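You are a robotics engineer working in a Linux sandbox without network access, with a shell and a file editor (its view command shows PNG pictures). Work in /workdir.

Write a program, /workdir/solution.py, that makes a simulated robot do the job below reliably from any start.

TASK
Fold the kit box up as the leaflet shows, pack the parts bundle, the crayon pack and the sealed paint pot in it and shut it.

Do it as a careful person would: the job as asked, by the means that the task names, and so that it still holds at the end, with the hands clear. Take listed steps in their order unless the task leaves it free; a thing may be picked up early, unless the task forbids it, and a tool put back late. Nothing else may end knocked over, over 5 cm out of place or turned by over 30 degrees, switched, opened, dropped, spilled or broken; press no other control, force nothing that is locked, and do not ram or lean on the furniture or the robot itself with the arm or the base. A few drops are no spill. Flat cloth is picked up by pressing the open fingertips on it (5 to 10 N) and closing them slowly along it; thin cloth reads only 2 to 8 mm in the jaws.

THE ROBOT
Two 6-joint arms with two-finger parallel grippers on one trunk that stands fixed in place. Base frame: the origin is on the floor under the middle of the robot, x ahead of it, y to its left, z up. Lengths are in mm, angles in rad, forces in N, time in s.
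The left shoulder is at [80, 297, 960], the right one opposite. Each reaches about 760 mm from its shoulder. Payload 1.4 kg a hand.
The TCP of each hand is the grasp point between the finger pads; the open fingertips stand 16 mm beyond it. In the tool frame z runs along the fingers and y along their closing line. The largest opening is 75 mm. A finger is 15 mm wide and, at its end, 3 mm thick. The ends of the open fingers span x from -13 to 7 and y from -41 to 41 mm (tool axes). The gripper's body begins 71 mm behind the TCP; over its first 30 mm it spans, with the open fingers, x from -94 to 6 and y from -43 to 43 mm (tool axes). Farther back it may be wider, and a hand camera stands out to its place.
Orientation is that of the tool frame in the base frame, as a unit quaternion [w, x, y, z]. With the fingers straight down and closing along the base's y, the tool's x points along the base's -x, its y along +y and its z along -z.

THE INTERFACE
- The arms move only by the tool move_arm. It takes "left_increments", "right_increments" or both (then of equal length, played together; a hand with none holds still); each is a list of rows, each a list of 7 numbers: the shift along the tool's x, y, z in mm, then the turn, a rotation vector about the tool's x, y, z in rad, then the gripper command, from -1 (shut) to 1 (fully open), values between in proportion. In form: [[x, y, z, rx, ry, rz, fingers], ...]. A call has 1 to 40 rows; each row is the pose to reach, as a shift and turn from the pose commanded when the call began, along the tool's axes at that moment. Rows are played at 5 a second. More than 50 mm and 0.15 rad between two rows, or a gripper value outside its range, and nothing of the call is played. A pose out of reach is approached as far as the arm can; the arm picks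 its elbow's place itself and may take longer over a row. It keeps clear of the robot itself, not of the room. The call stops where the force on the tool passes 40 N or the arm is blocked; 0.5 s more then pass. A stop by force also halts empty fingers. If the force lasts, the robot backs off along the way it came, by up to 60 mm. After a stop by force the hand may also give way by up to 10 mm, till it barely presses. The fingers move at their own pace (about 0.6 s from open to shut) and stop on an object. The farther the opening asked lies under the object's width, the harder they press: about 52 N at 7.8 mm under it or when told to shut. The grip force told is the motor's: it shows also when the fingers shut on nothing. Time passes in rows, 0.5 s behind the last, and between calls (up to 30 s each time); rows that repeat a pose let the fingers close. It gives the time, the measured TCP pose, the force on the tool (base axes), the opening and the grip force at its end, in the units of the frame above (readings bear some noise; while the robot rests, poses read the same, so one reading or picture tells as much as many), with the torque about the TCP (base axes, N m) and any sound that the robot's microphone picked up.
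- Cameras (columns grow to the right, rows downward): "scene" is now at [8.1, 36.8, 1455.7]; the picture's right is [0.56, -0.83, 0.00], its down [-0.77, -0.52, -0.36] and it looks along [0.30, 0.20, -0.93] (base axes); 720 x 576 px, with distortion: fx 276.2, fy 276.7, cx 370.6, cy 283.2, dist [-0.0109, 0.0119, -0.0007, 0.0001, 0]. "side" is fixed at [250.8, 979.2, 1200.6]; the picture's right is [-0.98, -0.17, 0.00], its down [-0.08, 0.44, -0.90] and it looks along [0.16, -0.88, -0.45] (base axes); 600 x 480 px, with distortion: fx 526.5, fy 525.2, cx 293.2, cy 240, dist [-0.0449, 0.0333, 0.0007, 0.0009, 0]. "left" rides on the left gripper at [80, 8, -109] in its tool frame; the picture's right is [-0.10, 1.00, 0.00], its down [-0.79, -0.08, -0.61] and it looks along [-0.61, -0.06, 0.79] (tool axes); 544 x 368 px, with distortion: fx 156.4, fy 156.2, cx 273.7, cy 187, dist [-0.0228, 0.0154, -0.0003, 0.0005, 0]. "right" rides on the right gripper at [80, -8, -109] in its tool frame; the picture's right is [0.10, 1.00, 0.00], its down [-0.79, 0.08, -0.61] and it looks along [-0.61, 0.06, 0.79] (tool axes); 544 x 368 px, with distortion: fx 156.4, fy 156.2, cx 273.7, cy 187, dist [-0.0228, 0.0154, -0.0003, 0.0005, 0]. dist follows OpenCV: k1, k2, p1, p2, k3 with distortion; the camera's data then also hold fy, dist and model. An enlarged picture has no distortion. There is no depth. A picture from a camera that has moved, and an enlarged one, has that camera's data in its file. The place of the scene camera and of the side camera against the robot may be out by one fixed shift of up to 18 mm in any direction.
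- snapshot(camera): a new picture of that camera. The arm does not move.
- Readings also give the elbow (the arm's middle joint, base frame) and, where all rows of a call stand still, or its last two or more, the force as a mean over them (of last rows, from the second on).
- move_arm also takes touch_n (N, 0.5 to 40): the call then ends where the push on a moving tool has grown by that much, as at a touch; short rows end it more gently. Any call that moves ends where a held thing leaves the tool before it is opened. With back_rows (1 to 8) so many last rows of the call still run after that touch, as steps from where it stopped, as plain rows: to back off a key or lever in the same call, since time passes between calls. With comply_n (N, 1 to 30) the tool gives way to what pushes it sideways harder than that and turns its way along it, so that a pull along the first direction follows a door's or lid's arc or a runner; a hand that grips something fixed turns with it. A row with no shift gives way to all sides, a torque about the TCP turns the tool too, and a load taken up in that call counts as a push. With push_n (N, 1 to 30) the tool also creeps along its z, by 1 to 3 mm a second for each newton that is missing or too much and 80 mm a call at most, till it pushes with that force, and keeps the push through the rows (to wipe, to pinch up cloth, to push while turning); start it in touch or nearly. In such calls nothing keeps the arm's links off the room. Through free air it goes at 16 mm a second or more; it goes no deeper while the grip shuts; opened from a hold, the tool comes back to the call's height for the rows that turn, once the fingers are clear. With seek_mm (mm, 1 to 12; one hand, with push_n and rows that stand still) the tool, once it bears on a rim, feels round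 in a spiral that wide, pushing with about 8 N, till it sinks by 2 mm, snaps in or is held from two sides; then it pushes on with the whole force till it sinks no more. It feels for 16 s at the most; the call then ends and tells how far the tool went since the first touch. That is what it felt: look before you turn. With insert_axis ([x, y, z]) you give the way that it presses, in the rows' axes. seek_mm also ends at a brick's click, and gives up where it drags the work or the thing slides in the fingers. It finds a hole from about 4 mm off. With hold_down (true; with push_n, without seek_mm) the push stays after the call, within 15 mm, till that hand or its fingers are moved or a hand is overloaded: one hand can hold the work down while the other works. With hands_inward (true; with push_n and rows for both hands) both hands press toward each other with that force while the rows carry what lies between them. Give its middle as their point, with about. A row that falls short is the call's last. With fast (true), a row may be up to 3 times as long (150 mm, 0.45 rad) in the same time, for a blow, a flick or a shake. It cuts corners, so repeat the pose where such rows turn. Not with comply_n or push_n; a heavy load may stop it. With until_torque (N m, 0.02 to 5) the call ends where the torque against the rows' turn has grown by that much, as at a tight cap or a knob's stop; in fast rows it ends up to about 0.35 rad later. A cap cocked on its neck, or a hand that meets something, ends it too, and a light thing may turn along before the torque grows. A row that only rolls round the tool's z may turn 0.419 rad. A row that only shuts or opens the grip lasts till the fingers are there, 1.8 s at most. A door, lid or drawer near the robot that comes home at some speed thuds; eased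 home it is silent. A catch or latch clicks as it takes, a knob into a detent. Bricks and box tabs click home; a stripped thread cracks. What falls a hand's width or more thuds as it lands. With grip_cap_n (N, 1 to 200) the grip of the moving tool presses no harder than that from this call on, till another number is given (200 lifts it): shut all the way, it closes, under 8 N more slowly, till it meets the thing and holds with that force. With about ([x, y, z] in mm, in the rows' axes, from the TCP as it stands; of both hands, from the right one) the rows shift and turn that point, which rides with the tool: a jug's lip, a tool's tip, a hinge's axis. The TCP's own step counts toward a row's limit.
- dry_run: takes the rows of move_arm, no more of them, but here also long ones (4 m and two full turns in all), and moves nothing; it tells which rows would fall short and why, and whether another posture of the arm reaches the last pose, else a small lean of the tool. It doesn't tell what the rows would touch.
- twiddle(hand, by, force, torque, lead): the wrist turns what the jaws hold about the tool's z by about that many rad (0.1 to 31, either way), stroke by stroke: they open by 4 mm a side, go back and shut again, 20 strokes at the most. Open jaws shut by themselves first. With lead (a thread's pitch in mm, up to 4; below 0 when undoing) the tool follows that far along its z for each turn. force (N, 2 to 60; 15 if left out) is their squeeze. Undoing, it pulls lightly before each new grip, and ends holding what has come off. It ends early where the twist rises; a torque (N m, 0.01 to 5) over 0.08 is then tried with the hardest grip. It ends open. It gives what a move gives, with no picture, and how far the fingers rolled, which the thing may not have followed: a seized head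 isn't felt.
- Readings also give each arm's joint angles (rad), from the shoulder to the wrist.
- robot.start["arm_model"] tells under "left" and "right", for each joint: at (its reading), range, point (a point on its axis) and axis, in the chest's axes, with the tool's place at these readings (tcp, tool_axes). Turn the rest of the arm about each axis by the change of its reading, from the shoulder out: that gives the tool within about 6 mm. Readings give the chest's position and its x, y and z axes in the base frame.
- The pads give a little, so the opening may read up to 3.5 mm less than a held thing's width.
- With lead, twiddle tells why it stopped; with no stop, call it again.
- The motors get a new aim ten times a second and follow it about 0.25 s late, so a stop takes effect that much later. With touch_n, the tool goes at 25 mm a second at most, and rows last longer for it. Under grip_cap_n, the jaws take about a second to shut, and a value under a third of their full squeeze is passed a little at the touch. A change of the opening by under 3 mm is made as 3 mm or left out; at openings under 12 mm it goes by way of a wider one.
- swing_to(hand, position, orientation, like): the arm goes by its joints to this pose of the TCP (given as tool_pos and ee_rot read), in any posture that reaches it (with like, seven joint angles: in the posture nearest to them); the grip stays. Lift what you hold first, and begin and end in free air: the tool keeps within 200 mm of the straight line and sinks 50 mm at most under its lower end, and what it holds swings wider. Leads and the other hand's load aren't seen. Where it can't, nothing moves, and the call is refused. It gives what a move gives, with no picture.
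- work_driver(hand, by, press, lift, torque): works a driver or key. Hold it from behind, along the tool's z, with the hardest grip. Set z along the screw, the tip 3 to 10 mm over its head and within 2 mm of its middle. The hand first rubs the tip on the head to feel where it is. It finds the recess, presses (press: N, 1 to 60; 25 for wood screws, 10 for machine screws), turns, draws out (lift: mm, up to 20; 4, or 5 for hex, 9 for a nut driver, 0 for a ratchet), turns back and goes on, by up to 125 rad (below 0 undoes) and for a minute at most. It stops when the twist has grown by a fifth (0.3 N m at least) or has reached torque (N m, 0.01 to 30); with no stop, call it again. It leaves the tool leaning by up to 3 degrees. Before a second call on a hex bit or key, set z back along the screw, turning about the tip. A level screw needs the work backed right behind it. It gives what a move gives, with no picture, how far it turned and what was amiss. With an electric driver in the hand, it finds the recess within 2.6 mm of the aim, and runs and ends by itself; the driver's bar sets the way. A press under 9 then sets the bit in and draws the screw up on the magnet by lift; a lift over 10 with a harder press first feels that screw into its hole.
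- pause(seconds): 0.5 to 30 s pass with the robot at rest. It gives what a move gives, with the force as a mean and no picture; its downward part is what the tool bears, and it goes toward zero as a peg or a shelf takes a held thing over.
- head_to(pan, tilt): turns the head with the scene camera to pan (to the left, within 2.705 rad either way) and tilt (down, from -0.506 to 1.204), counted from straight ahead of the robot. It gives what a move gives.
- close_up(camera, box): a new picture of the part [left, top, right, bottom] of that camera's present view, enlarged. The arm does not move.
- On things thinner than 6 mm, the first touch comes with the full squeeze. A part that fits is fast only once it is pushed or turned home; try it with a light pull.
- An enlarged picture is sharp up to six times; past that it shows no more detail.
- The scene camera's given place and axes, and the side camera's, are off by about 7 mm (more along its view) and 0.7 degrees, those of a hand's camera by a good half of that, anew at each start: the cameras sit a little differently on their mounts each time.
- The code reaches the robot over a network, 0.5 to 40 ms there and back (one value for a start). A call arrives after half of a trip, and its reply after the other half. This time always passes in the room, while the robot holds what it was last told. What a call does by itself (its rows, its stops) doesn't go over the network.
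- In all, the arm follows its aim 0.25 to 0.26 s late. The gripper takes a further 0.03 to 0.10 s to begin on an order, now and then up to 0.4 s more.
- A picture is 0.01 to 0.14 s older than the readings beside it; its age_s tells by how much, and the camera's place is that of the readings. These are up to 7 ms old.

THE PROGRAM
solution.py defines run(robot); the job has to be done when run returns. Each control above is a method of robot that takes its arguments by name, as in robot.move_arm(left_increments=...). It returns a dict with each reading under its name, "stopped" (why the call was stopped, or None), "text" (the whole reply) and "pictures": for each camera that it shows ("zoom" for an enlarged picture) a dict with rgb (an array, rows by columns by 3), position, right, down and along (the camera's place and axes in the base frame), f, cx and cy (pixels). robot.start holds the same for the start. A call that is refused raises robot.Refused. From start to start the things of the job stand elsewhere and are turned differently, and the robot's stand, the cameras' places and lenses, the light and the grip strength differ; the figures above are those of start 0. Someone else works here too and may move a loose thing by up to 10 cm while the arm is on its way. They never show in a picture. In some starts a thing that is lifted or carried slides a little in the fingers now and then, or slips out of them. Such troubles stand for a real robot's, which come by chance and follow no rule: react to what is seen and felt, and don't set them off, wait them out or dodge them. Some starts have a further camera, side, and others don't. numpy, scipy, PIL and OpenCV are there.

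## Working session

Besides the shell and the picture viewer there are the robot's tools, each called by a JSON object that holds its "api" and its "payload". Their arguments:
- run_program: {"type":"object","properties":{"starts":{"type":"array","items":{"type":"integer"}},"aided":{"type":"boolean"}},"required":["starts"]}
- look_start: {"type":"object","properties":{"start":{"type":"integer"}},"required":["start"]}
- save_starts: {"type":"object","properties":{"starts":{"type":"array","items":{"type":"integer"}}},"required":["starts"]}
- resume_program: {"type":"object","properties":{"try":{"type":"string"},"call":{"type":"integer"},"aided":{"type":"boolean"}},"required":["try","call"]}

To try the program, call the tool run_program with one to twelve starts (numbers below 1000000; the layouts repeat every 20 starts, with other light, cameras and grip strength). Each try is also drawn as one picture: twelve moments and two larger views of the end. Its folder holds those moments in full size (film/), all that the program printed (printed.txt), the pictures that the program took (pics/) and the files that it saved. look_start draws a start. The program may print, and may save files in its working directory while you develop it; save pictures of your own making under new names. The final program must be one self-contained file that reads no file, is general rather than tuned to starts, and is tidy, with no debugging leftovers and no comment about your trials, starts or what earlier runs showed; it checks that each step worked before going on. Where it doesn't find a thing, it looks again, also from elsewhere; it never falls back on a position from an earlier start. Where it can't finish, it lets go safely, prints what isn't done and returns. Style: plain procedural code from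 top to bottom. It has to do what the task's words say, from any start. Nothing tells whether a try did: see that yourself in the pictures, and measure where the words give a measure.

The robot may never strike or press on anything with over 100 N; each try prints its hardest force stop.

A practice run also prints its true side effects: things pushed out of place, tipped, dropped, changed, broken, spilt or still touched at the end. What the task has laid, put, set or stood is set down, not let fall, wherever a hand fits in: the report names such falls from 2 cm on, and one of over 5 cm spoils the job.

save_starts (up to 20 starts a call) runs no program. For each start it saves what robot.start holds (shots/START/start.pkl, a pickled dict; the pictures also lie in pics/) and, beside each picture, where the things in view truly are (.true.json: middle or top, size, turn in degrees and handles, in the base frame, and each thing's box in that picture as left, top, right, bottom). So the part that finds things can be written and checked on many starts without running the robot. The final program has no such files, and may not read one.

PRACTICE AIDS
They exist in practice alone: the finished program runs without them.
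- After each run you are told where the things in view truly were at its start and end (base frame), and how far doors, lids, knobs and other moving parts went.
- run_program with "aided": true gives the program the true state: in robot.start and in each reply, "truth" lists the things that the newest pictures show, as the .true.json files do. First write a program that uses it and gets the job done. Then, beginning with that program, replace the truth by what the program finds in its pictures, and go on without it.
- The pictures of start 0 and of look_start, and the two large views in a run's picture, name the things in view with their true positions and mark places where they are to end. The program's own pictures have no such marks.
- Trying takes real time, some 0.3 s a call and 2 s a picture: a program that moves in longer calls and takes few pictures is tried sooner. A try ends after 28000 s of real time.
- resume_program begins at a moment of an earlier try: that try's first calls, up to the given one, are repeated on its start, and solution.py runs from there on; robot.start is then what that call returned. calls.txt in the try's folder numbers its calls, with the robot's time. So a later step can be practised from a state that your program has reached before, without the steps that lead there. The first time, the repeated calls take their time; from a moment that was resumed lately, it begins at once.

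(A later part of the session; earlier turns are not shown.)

View /workdir/pics/m.png

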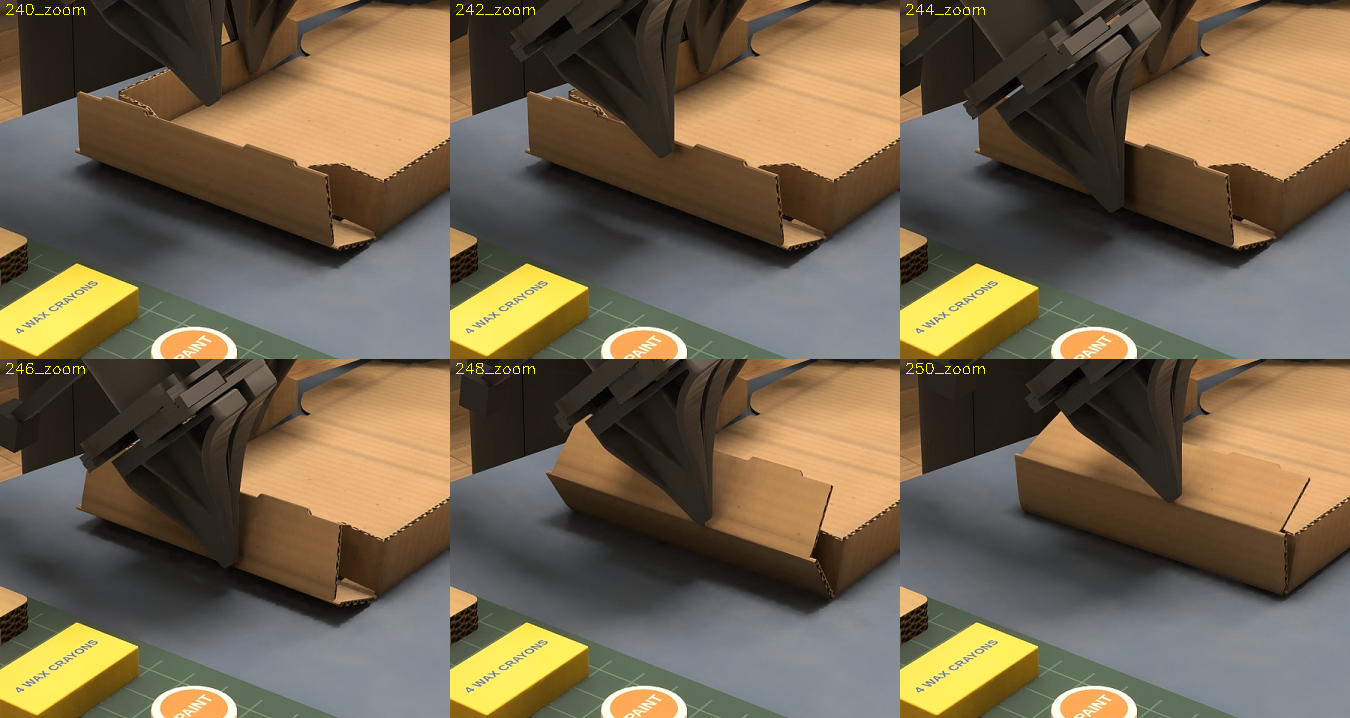

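```bash
cd /workdir && wc -l core.py see.py dev.py job.py pack.py && cat core.py dev.py
```

```text
  324 core.py
  409 see.py
   60 dev.py
  616 job.py
  208 pack.py
 1617 total
import re

import numpy as np
import cv2
from scipy.ndimage import map_coordinates
from scipy.optimize import least_squares
from scipy.spatial.transform import Rotation

HANDS = ("left", "right")
X, Y, Z = np.eye(3)

# The arm: lengths in mm, joint limits, and how its soft joints behave.
SIGN = {"left": -1, "right": 1}
BASE = {"left": np.array([60.0, 300, 960]), "right": np.array([60.0, -300, 960])}
LOW = np.array([-2.583, -1.536, 0.035, -1.536, 0.035, -2.059])
HIGH = np.array([3.019, 2.059, 3.054, 1.536, 3.107, 2.059])
UPPER, FORE, BEND, WRIST, TCP_X, TCP_Z = 264.0, 252.25, 0.2402, 74.0, 44.1, 166.4
STIFF = np.array([80.0, 80, 80, 10, 10, 10])
TIP = np.array([0.0, 0, 16])
PARKED, DRAWN_IN = {"left": -1.3, "right": -0.5}, (0, 1.7, 1.3, 1.57, 0)
# Balls (middle in the tool's frame, radius) that hold a hand, and the front edge (x, z) of the shelf that bears the arms.
HAND_BALLS = np.array([(-44, 0, -95, 48), (-44, 0, -166, 45), (80, 8, -109, 20), (0, 0, 0, 25)])
SHELF = (160, 862)
TABLE = 740.0

S = {}


class Stuck(Exception):
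    """A step could not be done."""


def unit(v):
    return np.asarray(v, float) / np.linalg.norm(v)


def rot(v):
    return Rotation.from_rotvec(v).as_matrix()


def rotvec(R):
    return Rotation.from_matrix(R).as_rotvec()


def heading(deg):
    return np.array([np.cos(np.radians(deg)), np.sin(np.radians(deg)), 0])


def axes(camera, lean=0.0, toward=0.0):
    """Tool axes: fingers down, camera on the side `camera`, the hand leaning toward `toward` (degrees)."""
    x = heading(camera)
    return rot(np.radians(lean) * heading(toward + 90)) @ np.column_stack([x, np.cross(-Z, x), -Z])


def chain(hand, q):
    """TCP, tool axes, and a point and the axis of each joint."""
    s = SIGN[hand]
    out = heading(np.degrees(s * q[0]))
    side = np.cross(Z, out)
    pitch = q[1] + q[2] + q[3]
    upper, fore, wrist, x0 = (np.sin(a) * out + np.cos(a) * Z
                              for a in (q[1], q[1] + q[2] - BEND, pitch, pitch + np.pi / 2))
    points = BASE[hand] + np.cumsum([0 * Z, 20 * out, UPPER * upper, FORE * fore, WRIST * wrist, 0 * Z], axis=0)
    z = np.sin(q[4]) * wrist + s * np.cos(q[4]) * side
    x = np.cos(q[5]) * x0 + s * np.sin(q[5]) * np.cross(z, x0)
    R = np.column_stack([x, np.cross(z, x), z])
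    return points[4] + TCP_X * x + TCP_Z * z, R, points, np.array([s * Z, side, side, side, s * x0, s * z])


def solve(hand, p, R):
    """Joint angles for a pose or an array of poses, and the room left to the nearest limit (below 0: out of reach)."""
    s, dot = SIGN[hand], lambda a, b: (a * b).sum(axis=-1)
    x, z = R[..., 0], R[..., 2]
    w = p - TCP_X * x - TCP_Z * z - BASE[hand]
    swing = np.arctan2(w[..., 1], w[..., 0])
    out = np.stack([np.cos(swing), np.sin(swing), 0 * swing], axis=-1)
    pitch = np.arctan2(dot(z, out), z[..., 2]) % (2 * np.pi)
    yaw = np.arcsin(np.clip(np.cross(out, z)[..., 2], -1, 1))
    x0 = np.cos(pitch)[..., None] * out - np.sin(pitch)[..., None] * Z
    roll = np.arctan2(dot(x, np.cross(z, x0)), dot(x, x0))
    a, b = dot(w, out) - 20 - WRIST * np.sin(pitch), w[..., 2] - WRIST * np.cos(pitch)
    span = np.hypot(a, b)
    elbow = np.arccos(np.clip((span ** 2 - UPPER ** 2 - FORE ** 2) / (2 * UPPER * FORE), -1, 0.98))
    shoulder = np.arctan2(a, b) - np.arctan2(FORE * np.sin(elbow), UPPER + FORE * np.cos(elbow))
    q = np.stack([s * swing, shoulder, elbow + BEND, pitch - shoulder - elbow - BEND, np.pi / 2 - s * yaw, s * roll], axis=-1)
    motor = q - S["offset"][hand]
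    return q, np.minimum(np.minimum(motor - LOW, HIGH - motor).min(axis=-1), (UPPER + FORE - 8 - span) / 100)


def drag(q):
    """How far each joint trails its aim, and how far it sags."""
    out = np.clip(q[1], 0, 0.95)
    return (np.radians([0.26, 0.55 + 0.65 * out, 0.55, 0.65, 0.46, 0.4]),
            np.radians([0, 0.45 * out ** 2, 0.13, 0, 0, 0]))


def read_joints(hand):
    return np.delete(S["reply"][hand + "_joint angles"], 2)


def true_joints(hand):
    return read_joints(hand) + S["offset"][hand]


def to_base(p, R):
    RB, tB = S["box"]
    return tB + RB @ p, RB @ R


def to_box(p, R):
    RB, tB = S["box"]
    return RB.T @ (p - tB), RB.T @ R


def where(hand, point=TIP):
    """Where a point of the tool is, in the box's frame."""
    p, R = to_box(*chain(hand, true_joints(hand))[:2])
    return p + R @ point


def anchor(hand):
    """Give the arm an absolute aim at the place where it is, so that later steps are known exactly."""
    q = np.clip(read_joints(hand), LOW + 0.02, HIGH - 0.02)
    p, R = chain(hand, q)[:2]
    S["reply"] = S["robot"].swing_to(hand=hand, position=p.tolist(),
                                     orientation=np.roll(Rotation.from_matrix(R).as_quat(), 1).tolist())
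    S["aim"][hand] = q
    S["goal"][hand] = q + S["offset"][hand]
    S["load"][hand] = np.zeros(6)
    S["lead"][hand] = np.zeros(6)


def bridged(hand, rows):
    """The rows, with more put in between where a step would be too long."""
    last, result = S["aim"][hand], []
    for aim, opening in rows:
        (p0, R0), (p1, R1) = chain(hand, last)[:2], chain(hand, aim)[:2]
        parts = int(max(np.linalg.norm(p1 - p0) / 42, np.linalg.norm(rotvec(R0.T @ R1)) / 0.135)) + 1
        result += [(last + (aim - last) * k / parts, opening) for k in range(1, parts + 1)]
        last = aim
    return result


def send(aims, **options):
    """Play lists of (motor angles, opening), one list for each hand that moves."""
    S["let go"] = False
    while any(aims.values()):
        aims = {hand: bridged(hand, rows) for hand, rows in aims.items() if rows}
        count, call = min(40, max(map(len, aims.values()))), {}
        for hand, rows in aims.items():
            rows = (rows + rows[-1:] * count)[:count]
            p0, R0 = chain(hand, S["aim"][hand])[:2]
            call[hand + "_increments"] = []
            for q, opening in rows:
                p, R = chain(hand, q)[:2]
                call[hand + "_increments"].append([*(R0.T @ (p - p0)).tolist(), *rotvec(R0.T @ R).tolist(),
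                                                   float(np.clip(opening / 37.5 - 1, -1, 1))])
            S["aim"][hand], S["opening"][hand] = rows[-1]
        reply = S["reply"] = S["robot"].move_arm(**call, **options)
        S["clicks"] += reply["text"].count("click")
        S["lasttext"] = reply["text"]  #dev
        if "heard" in reply["text"]: print("   SOUND", [l for l in reply["text"].split("\n") if "heard" in l])  #dev
        stopped, short = reply["stopped"], [hand for hand in aims if hand + " hand out of reach" in reply["text"]]
        if stopped or short:
            print("   !", stopped and stopped[:75], [l[55:330] for l in reply["text"].split("\n") if "out of reach" in l])  #dev
            meant = {key: dict(S[key]) for key in ("goal", "load", "lead")}
            for hand in (aims if stopped else short):
                anchor(hand)
            if short or "left the tool" not in stopped:
                raise Stuck(stopped or "out of reach")
            S.update(meant, **{"let go": True})
            count = min([count] + [int(row) for row in re.findall(r"row (\d+)", stopped)])
            aims = {hand: rows + rows[-1:] for hand, rows in aims.items()}
        aims = {hand: rows[count:] for hand, rows in aims.items()}


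def motor_rows(hand, goals):
    """Motor aims for (true angles, torques, opening): each joint is led by its drag and by its load."""
    rows = []
    for q, load, opening in goals:
        band, sag = drag(q)
        S["lead"][hand] = np.clip(S["lead"][hand] + 6 * (q - S["goal"][hand]), -band, band)
        S["goal"][hand], S["load"][hand] = q, load
        aim = np.clip(q - S["offset"][hand] + S["lead"][hand] - sag + load / STIFF, LOW + 0.01, HIGH - 0.01)
        aim[2] = max(aim[2], BEND + 0.15)
        rows.append((aim, opening))
    return rows


def pose_joints(hand, p, R, point=TIP):
    return solve(hand, *to_base(np.asarray(p, float) - R @ point, R))


def step(p, R=None, opening=None, point=TIP, push=(0, 0, 0), pace=25.0, wait=0, firm=1.0):
    """One leg of a path: that point of the tool goes straight to p (box frame), pushing with `push` N, or with as much
    as the soft joints can give; `firm` raises that bound."""
    return dict(p=np.asarray(p, float), R=R, opening=opening, point=np.asarray(point, float),
                push=np.asarray(push, float), pace=pace, wait=wait, firm=firm)


def levers(hand, q, point):
    """The torque (N m) at each joint for a push of 1 N along each of the box's axes, at that point of the tool."""
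    tcp, R, points, spins = chain(hand, q)
    return np.cross(spins, tcp + R @ point - points) @ S["box"][0] / 1000


def path_goals(hand, legs):
    goals = []
    q, load0, opening0 = S["goal"][hand], S["load"][hand], S["opening"][hand]
    for leg in legs:
        p0, R0 = to_box(*chain(hand, q)[:2])
        p0 = p0 + R0 @ leg["point"]
        R1 = R0 if leg["R"] is None else leg["R"]
        opening = opening0 if leg["opening"] is None else leg["opening"]
        q1, room = pose_joints(hand, leg["p"], R1, leg["point"])
        if room < -0.03:
            print("   !", leg["p"].round(), q1.round(2), S["box"][1])  #dev
            raise Stuck(f"the {hand} hand can't reach its work")
        load = levers(hand, q1, leg["point"]) @ leg["push"]
        (tcp, R), bent = chain(hand, q1)[:2], chain(hand, q1 + load / STIFF)
        strain = max(np.linalg.norm(bent[0] - tcp) / 108, np.linalg.norm(rotvec(R.T @ bent[1])) / 0.345)
        load *= S["firmness"] / max(1, strain / leg["firm"])
        turn = rotvec(R0.T @ R1)
        span = max(np.linalg.norm(leg["p"] - p0), 200 * np.linalg.norm(turn), 100 * np.abs((load - load0) / STIFF).max())
        count = max(1, int(np.ceil(span / leg["pace"])))
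        for k in range(1, count + 1):
            s = k / count
            q = pose_joints(hand, p0 + (leg["p"] - p0) * s, R0 @ rot(turn * s), leg["point"])[0]
            goals.append((q, load0 + (load - load0) * s, opening))
        goals += goals[-1:] * leg["wait"]
        load0, opening0 = load, opening
    return goals


def follow(hand, *legs, **options):
    return send({hand: motor_rows(hand, path_goals(hand, legs))}, **options)


def move(hand, p, R=None, opening=None, point=TIP, push=(0, 0, 0), pace=25.0, wait=0, **options):
    return follow(hand, step(p, R, opening, point, push, pace, wait), **options)


def swing(hand, *postures, opening=None):
    """Go through these true joint angles, joint by joint."""
    q0, goals = S["goal"][hand], []
    for q in postures:
        count = int(np.abs((q - q0) * [1.6, 1.4, 1.2, 1, 1, 1]).max() / 0.12) + 1
        goals += [(q, np.zeros(6), S["opening"][hand] if opening is None else opening) for q in np.linspace(q0, q, count + 1)[1:]]
        q0 = q
    send({hand: motor_rows(hand, goals)})


def settle(hand, within=0.8):
    """In free air: lead each joint on until the tool is where it was sent."""
    for _ in range(3):
        miss = S["goal"][hand] - true_joints(hand)
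        (p0, R0), (p1, R1) = chain(hand, S["goal"][hand])[:2], chain(hand, true_joints(hand))[:2]
        if np.linalg.norm(p1 - p0) < within and np.linalg.norm(rotvec(R0.T @ R1)) < within / 120:
            break
        band, sag = drag(S["goal"][hand])
        lag = S["aim"][hand] + sag - read_joints(hand)
        lead = np.where(miss * lag > 0, np.maximum(np.abs(lag), 0.8 * band), 0.9 * band) * np.sign(miss)
        lead = np.where(np.abs(miss) < 0.0013, 0.5 * lag, lead)
        S["lead"][hand] = np.clip(lead, -1.6 * band, 1.6 * band)
        aim = np.clip(S["goal"][hand] - S["offset"][hand] + S["lead"][hand] - sag, LOW + 0.01, HIGH - 0.01)
        send({hand: [(aim, S["opening"][hand])] * 2})


def width(hand):
    return S["reply"][hand + "_width"]


def aimed(hand, **more):
    """The leg that keeps the hand where it was last sent."""
    p, R = to_box(*chain(hand, S["goal"][hand])[:2])
    return step(p + R @ TIP, R, **more)


def backed(leg, by, **more):
    """That leg, drawn back along the fingers."""
    return dict(leg, p=leg["p"] - by * leg["R"][:, 2], **more)


def toward_shoulder(hand, p):
    """Heading (degrees) and distance from a point of the box's frame to the arm's base."""
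    d = to_box(BASE[hand], np.eye(3))[0] - p
    return np.degrees(np.arctan2(d[1], d[0])), np.hypot(d[0], d[1])


def eased(hand, leg, z):
    """The joints for a leg at height z, leaned and drawn toward the shoulder as far as it takes to get there."""
    back, p = toward_shoulder(hand, leg["p"])[0], np.array([*leg["p"][:2], z])
    ways = [pose_joints(hand, p + max(0, k - 9) * 12 * heading(back),
                        rot(np.radians(4 * min(k, 9)) * heading(back + 90)) @ leg["R"], leg["point"]) for k in range(24)]
    return max(ways, key=lambda way: min(way[1], 0.04))[0]


def lift(hand, height=75):
    leg = aimed(hand)
    swing(hand, *[eased(hand, leg, min(z, height)) for z in np.arange(leg["p"][2] + 40, height + 30, 40)])


def travel(hand, leg, height=75):
    """Up, over at that height, and down to that leg."""
    lift(hand, height)
    anchor(hand)
    q = eased(hand, leg, max(leg["p"][2], height))
    swing(hand, *[np.array([q[0], *DRAWN_IN])] * int(abs(q[0] - S["goal"][hand][0]) > 0.9), q, opening=leg["opening"])
    follow(hand, dict(leg, push=np.zeros(3), pace=25.0, wait=1))


def park(hand):
    if np.abs(S["goal"][hand] - [PARKED[hand], *DRAWN_IN]).max() > 0.15:
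        lift(hand)
        anchor(hand)
        swing(hand, np.array([S["goal"][hand][0], *DRAWN_IN]), np.array([PARKED[hand], *DRAWN_IN]))


def wake(robot):
    S.update(robot=robot, reply=robot.start, aim={}, goal={}, load={}, lead={}, eye={}, angle={}, clicks=0, holds=False, firmness=1.0,
             offset={hand: np.zeros(6) for hand in HANDS}, opening={hand: 75.0 for hand in HANDS},
             box=(np.eye(3), np.array([0, 0, TABLE])))
    for hand in HANDS:
        anchor(hand)
import pickle,sys,glob,time
from see import *
np.set_printoptions(precision=1,suppress=True,linewidth=170)
def truth(r=None): return {t['name'].replace('kit box ',''):t for t in (r or S['reply']).get('truth',[])}
SH={'left side':'LS','right side':'RS','left front ear':'LFE','right front ear':'RFE','front wall':'FW','wall top':'WT','inner wall':'IW','left back ear':'LBE','right back ear':'RBE','back wall':'BW','lid':'LID','left lid wing':'LW','right lid wing':'RW','lid flap':'FL','flap':'FL','left wing':'LW','right wing':'RW'}
def angles():
    t=truth(); b=t.get('kit box')
    la=S.setdefault('la',{}); ch=[k for k in SH if k in t and abs(t[k]['now']-la.get(k,0))>1.5]
    la.update({k:t[k]['now'] for k in ch})
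    s=' '.join(f"{SH[k]}={t[k]['now']:.0f}" for k in ch)
    if b:
        k=(b['centre'],b['yaw'],b['tilt'])
        if k!=S.get('lastb'): s+=" box %d,%d,%d %d t%s"%(*k[0],k[1],k[2])
        S['lastb']=k
    return s
class Count:
    def __init__(s,robot,n=0): s.robot=robot; s.n=n; s.start=robot.start; s.Refused=robot.Refused
    def __getattr__(s,k):
        f=getattr(s.robot,k)
        def g(**kw):
            s.n+=1; r=f(**kw)
            if 'truth' in r: S.setdefault('tr',{}).update(truth(r))
            return r
        return g
def keep(name='state'):
    S['n']=S['robot'].n; print('KEEP',name,'call',S['n'],'t',S['reply']['clock'],summary())
    pickle.dump({k:v for k,v in S.items() if k not in('robot','told')},open(name+'.pkl','wb'))
def summary():
    t=S.get('tr',{}); b=t.get('kit box')
    return ' '.join(f"{SH[k]}={t[k]['now']:.0f}" for k in SH if k in t and abs(t[k]['now'])>3)+(' box %d,%d %d'%(*b['centre'][:2],b['yaw']) if b else '')
def restore(robot,f):
    a,b=f.split('/'); S.update(pickle.load(open(glob.glob(f'/workdir/runs/{a}*/{b}.pkl')[0],'rb'))); S['robot']=Count(robot,S['n']); S['told']=told_
def say(h,tag='',point=TIP):
    r=S['reply']; R=to_box(*chain(h,true_joints(h))[:2])[1]
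    print(tag,h[0],where(h,point),'lean',np.degrees(np.arcsin(-R[:2,2])).round(0),'F',(S['box'][0].T@r[h+'_wrist_force']).round(0),'w%.1f'%r[h+'_width'],angles())
def pic(p=(0,0,20),half=110,cam='side'):
    if not S.get('pics') or cam not in S['cams']: return
    c=S['cams'][cam]; u,v=project(c,to_base(np.array(p,float),np.eye(3))[0]); H,W=c['rgb'].shape[:2]
    hv=half*H/W; u=np.clip(u,half,W-half); v=np.clip(v,hv,H-hv)
    return S['robot'].close_up(camera=cam,box=[int(u-half),int(v-hv),int(u+half),int(v+hv)])['pictures']['zoom']
def begin(robot):
    wake(Count(robot)); S['cams']=robot.start['pictures']; S['told']=told_
def overlay(cam,fit,k=2):
    R,t,ang,_=fit; view=carried(cam,R.T,-R.T@t)
    im=cv2.resize(cam['rgb'][...,::-1].copy(),None,fx=k,fy=k)
    n,p,w=silhouette(view,ang)
    for q in project(view,folded(n,p,ang)): cv2.circle(im,tuple(((q+.5)*k*16-8).astype(int).tolist()),16,(0,255,0),-1,cv2.LINE_AA,4)
    return im
def told_(hand,picture,free,guesses,fits):
    true={k.replace('lid wing','wing').replace('lid flap','flap'):v['now'] for k,v in S.get('tr',{}).items() if 'now' in v}
    R,t,ang,n=max(fits,key=lambda f:f[3]); b=S.get('tr',{}).get('kit box'); RB,tB=S['box']
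    pickle.dump(dict(cam=in_box_frame(hand,picture),prior=dict(S['angle']),free=free,guesses=guesses,true=true,fits=fits,box=S['box'],hand=hand,tb=b),open(f"look{S['robot'].n:03d}.pkl",'wb'))
    err=(RB.T@(tB+RB@t-[*b['centre'][:2],740]))[:2].round(0) if b else ''
    print(f"  look{S['robot'].n}",hand[0],[f[3] for f in fits],t[:2].round(0),'%.1f'%np.degrees(rotvec(R)[2]),'err',err,' '.join(f'{SH[k]}={ang[k]:.0f}/{true.get(k,np.nan):.0f}' for k in free))
def told_good(name,x,match,cam):
    tr=S.get('tr',{}); t=tr.get(name.replace('paint','sealed paint')); b=tr.get('kit box'); s=''
    if t and b:
        p=rot(-np.radians(b['yaw'])*Z)@(np.array(t['centre'])-[*b['centre'][:2],740]); s='true %s %d'%(p.round(),(t['yaw']-b['yaw'])%180)
    pickle.dump(dict(cam=cam,name=name,x=x,s=s),open(f"good{S['robot'].n:03d}{name[:2]+name[3]}.pkl",'wb'))
    print(f"  good{S['robot'].n}",name,x.round(),'%.2f'%match,s)
```

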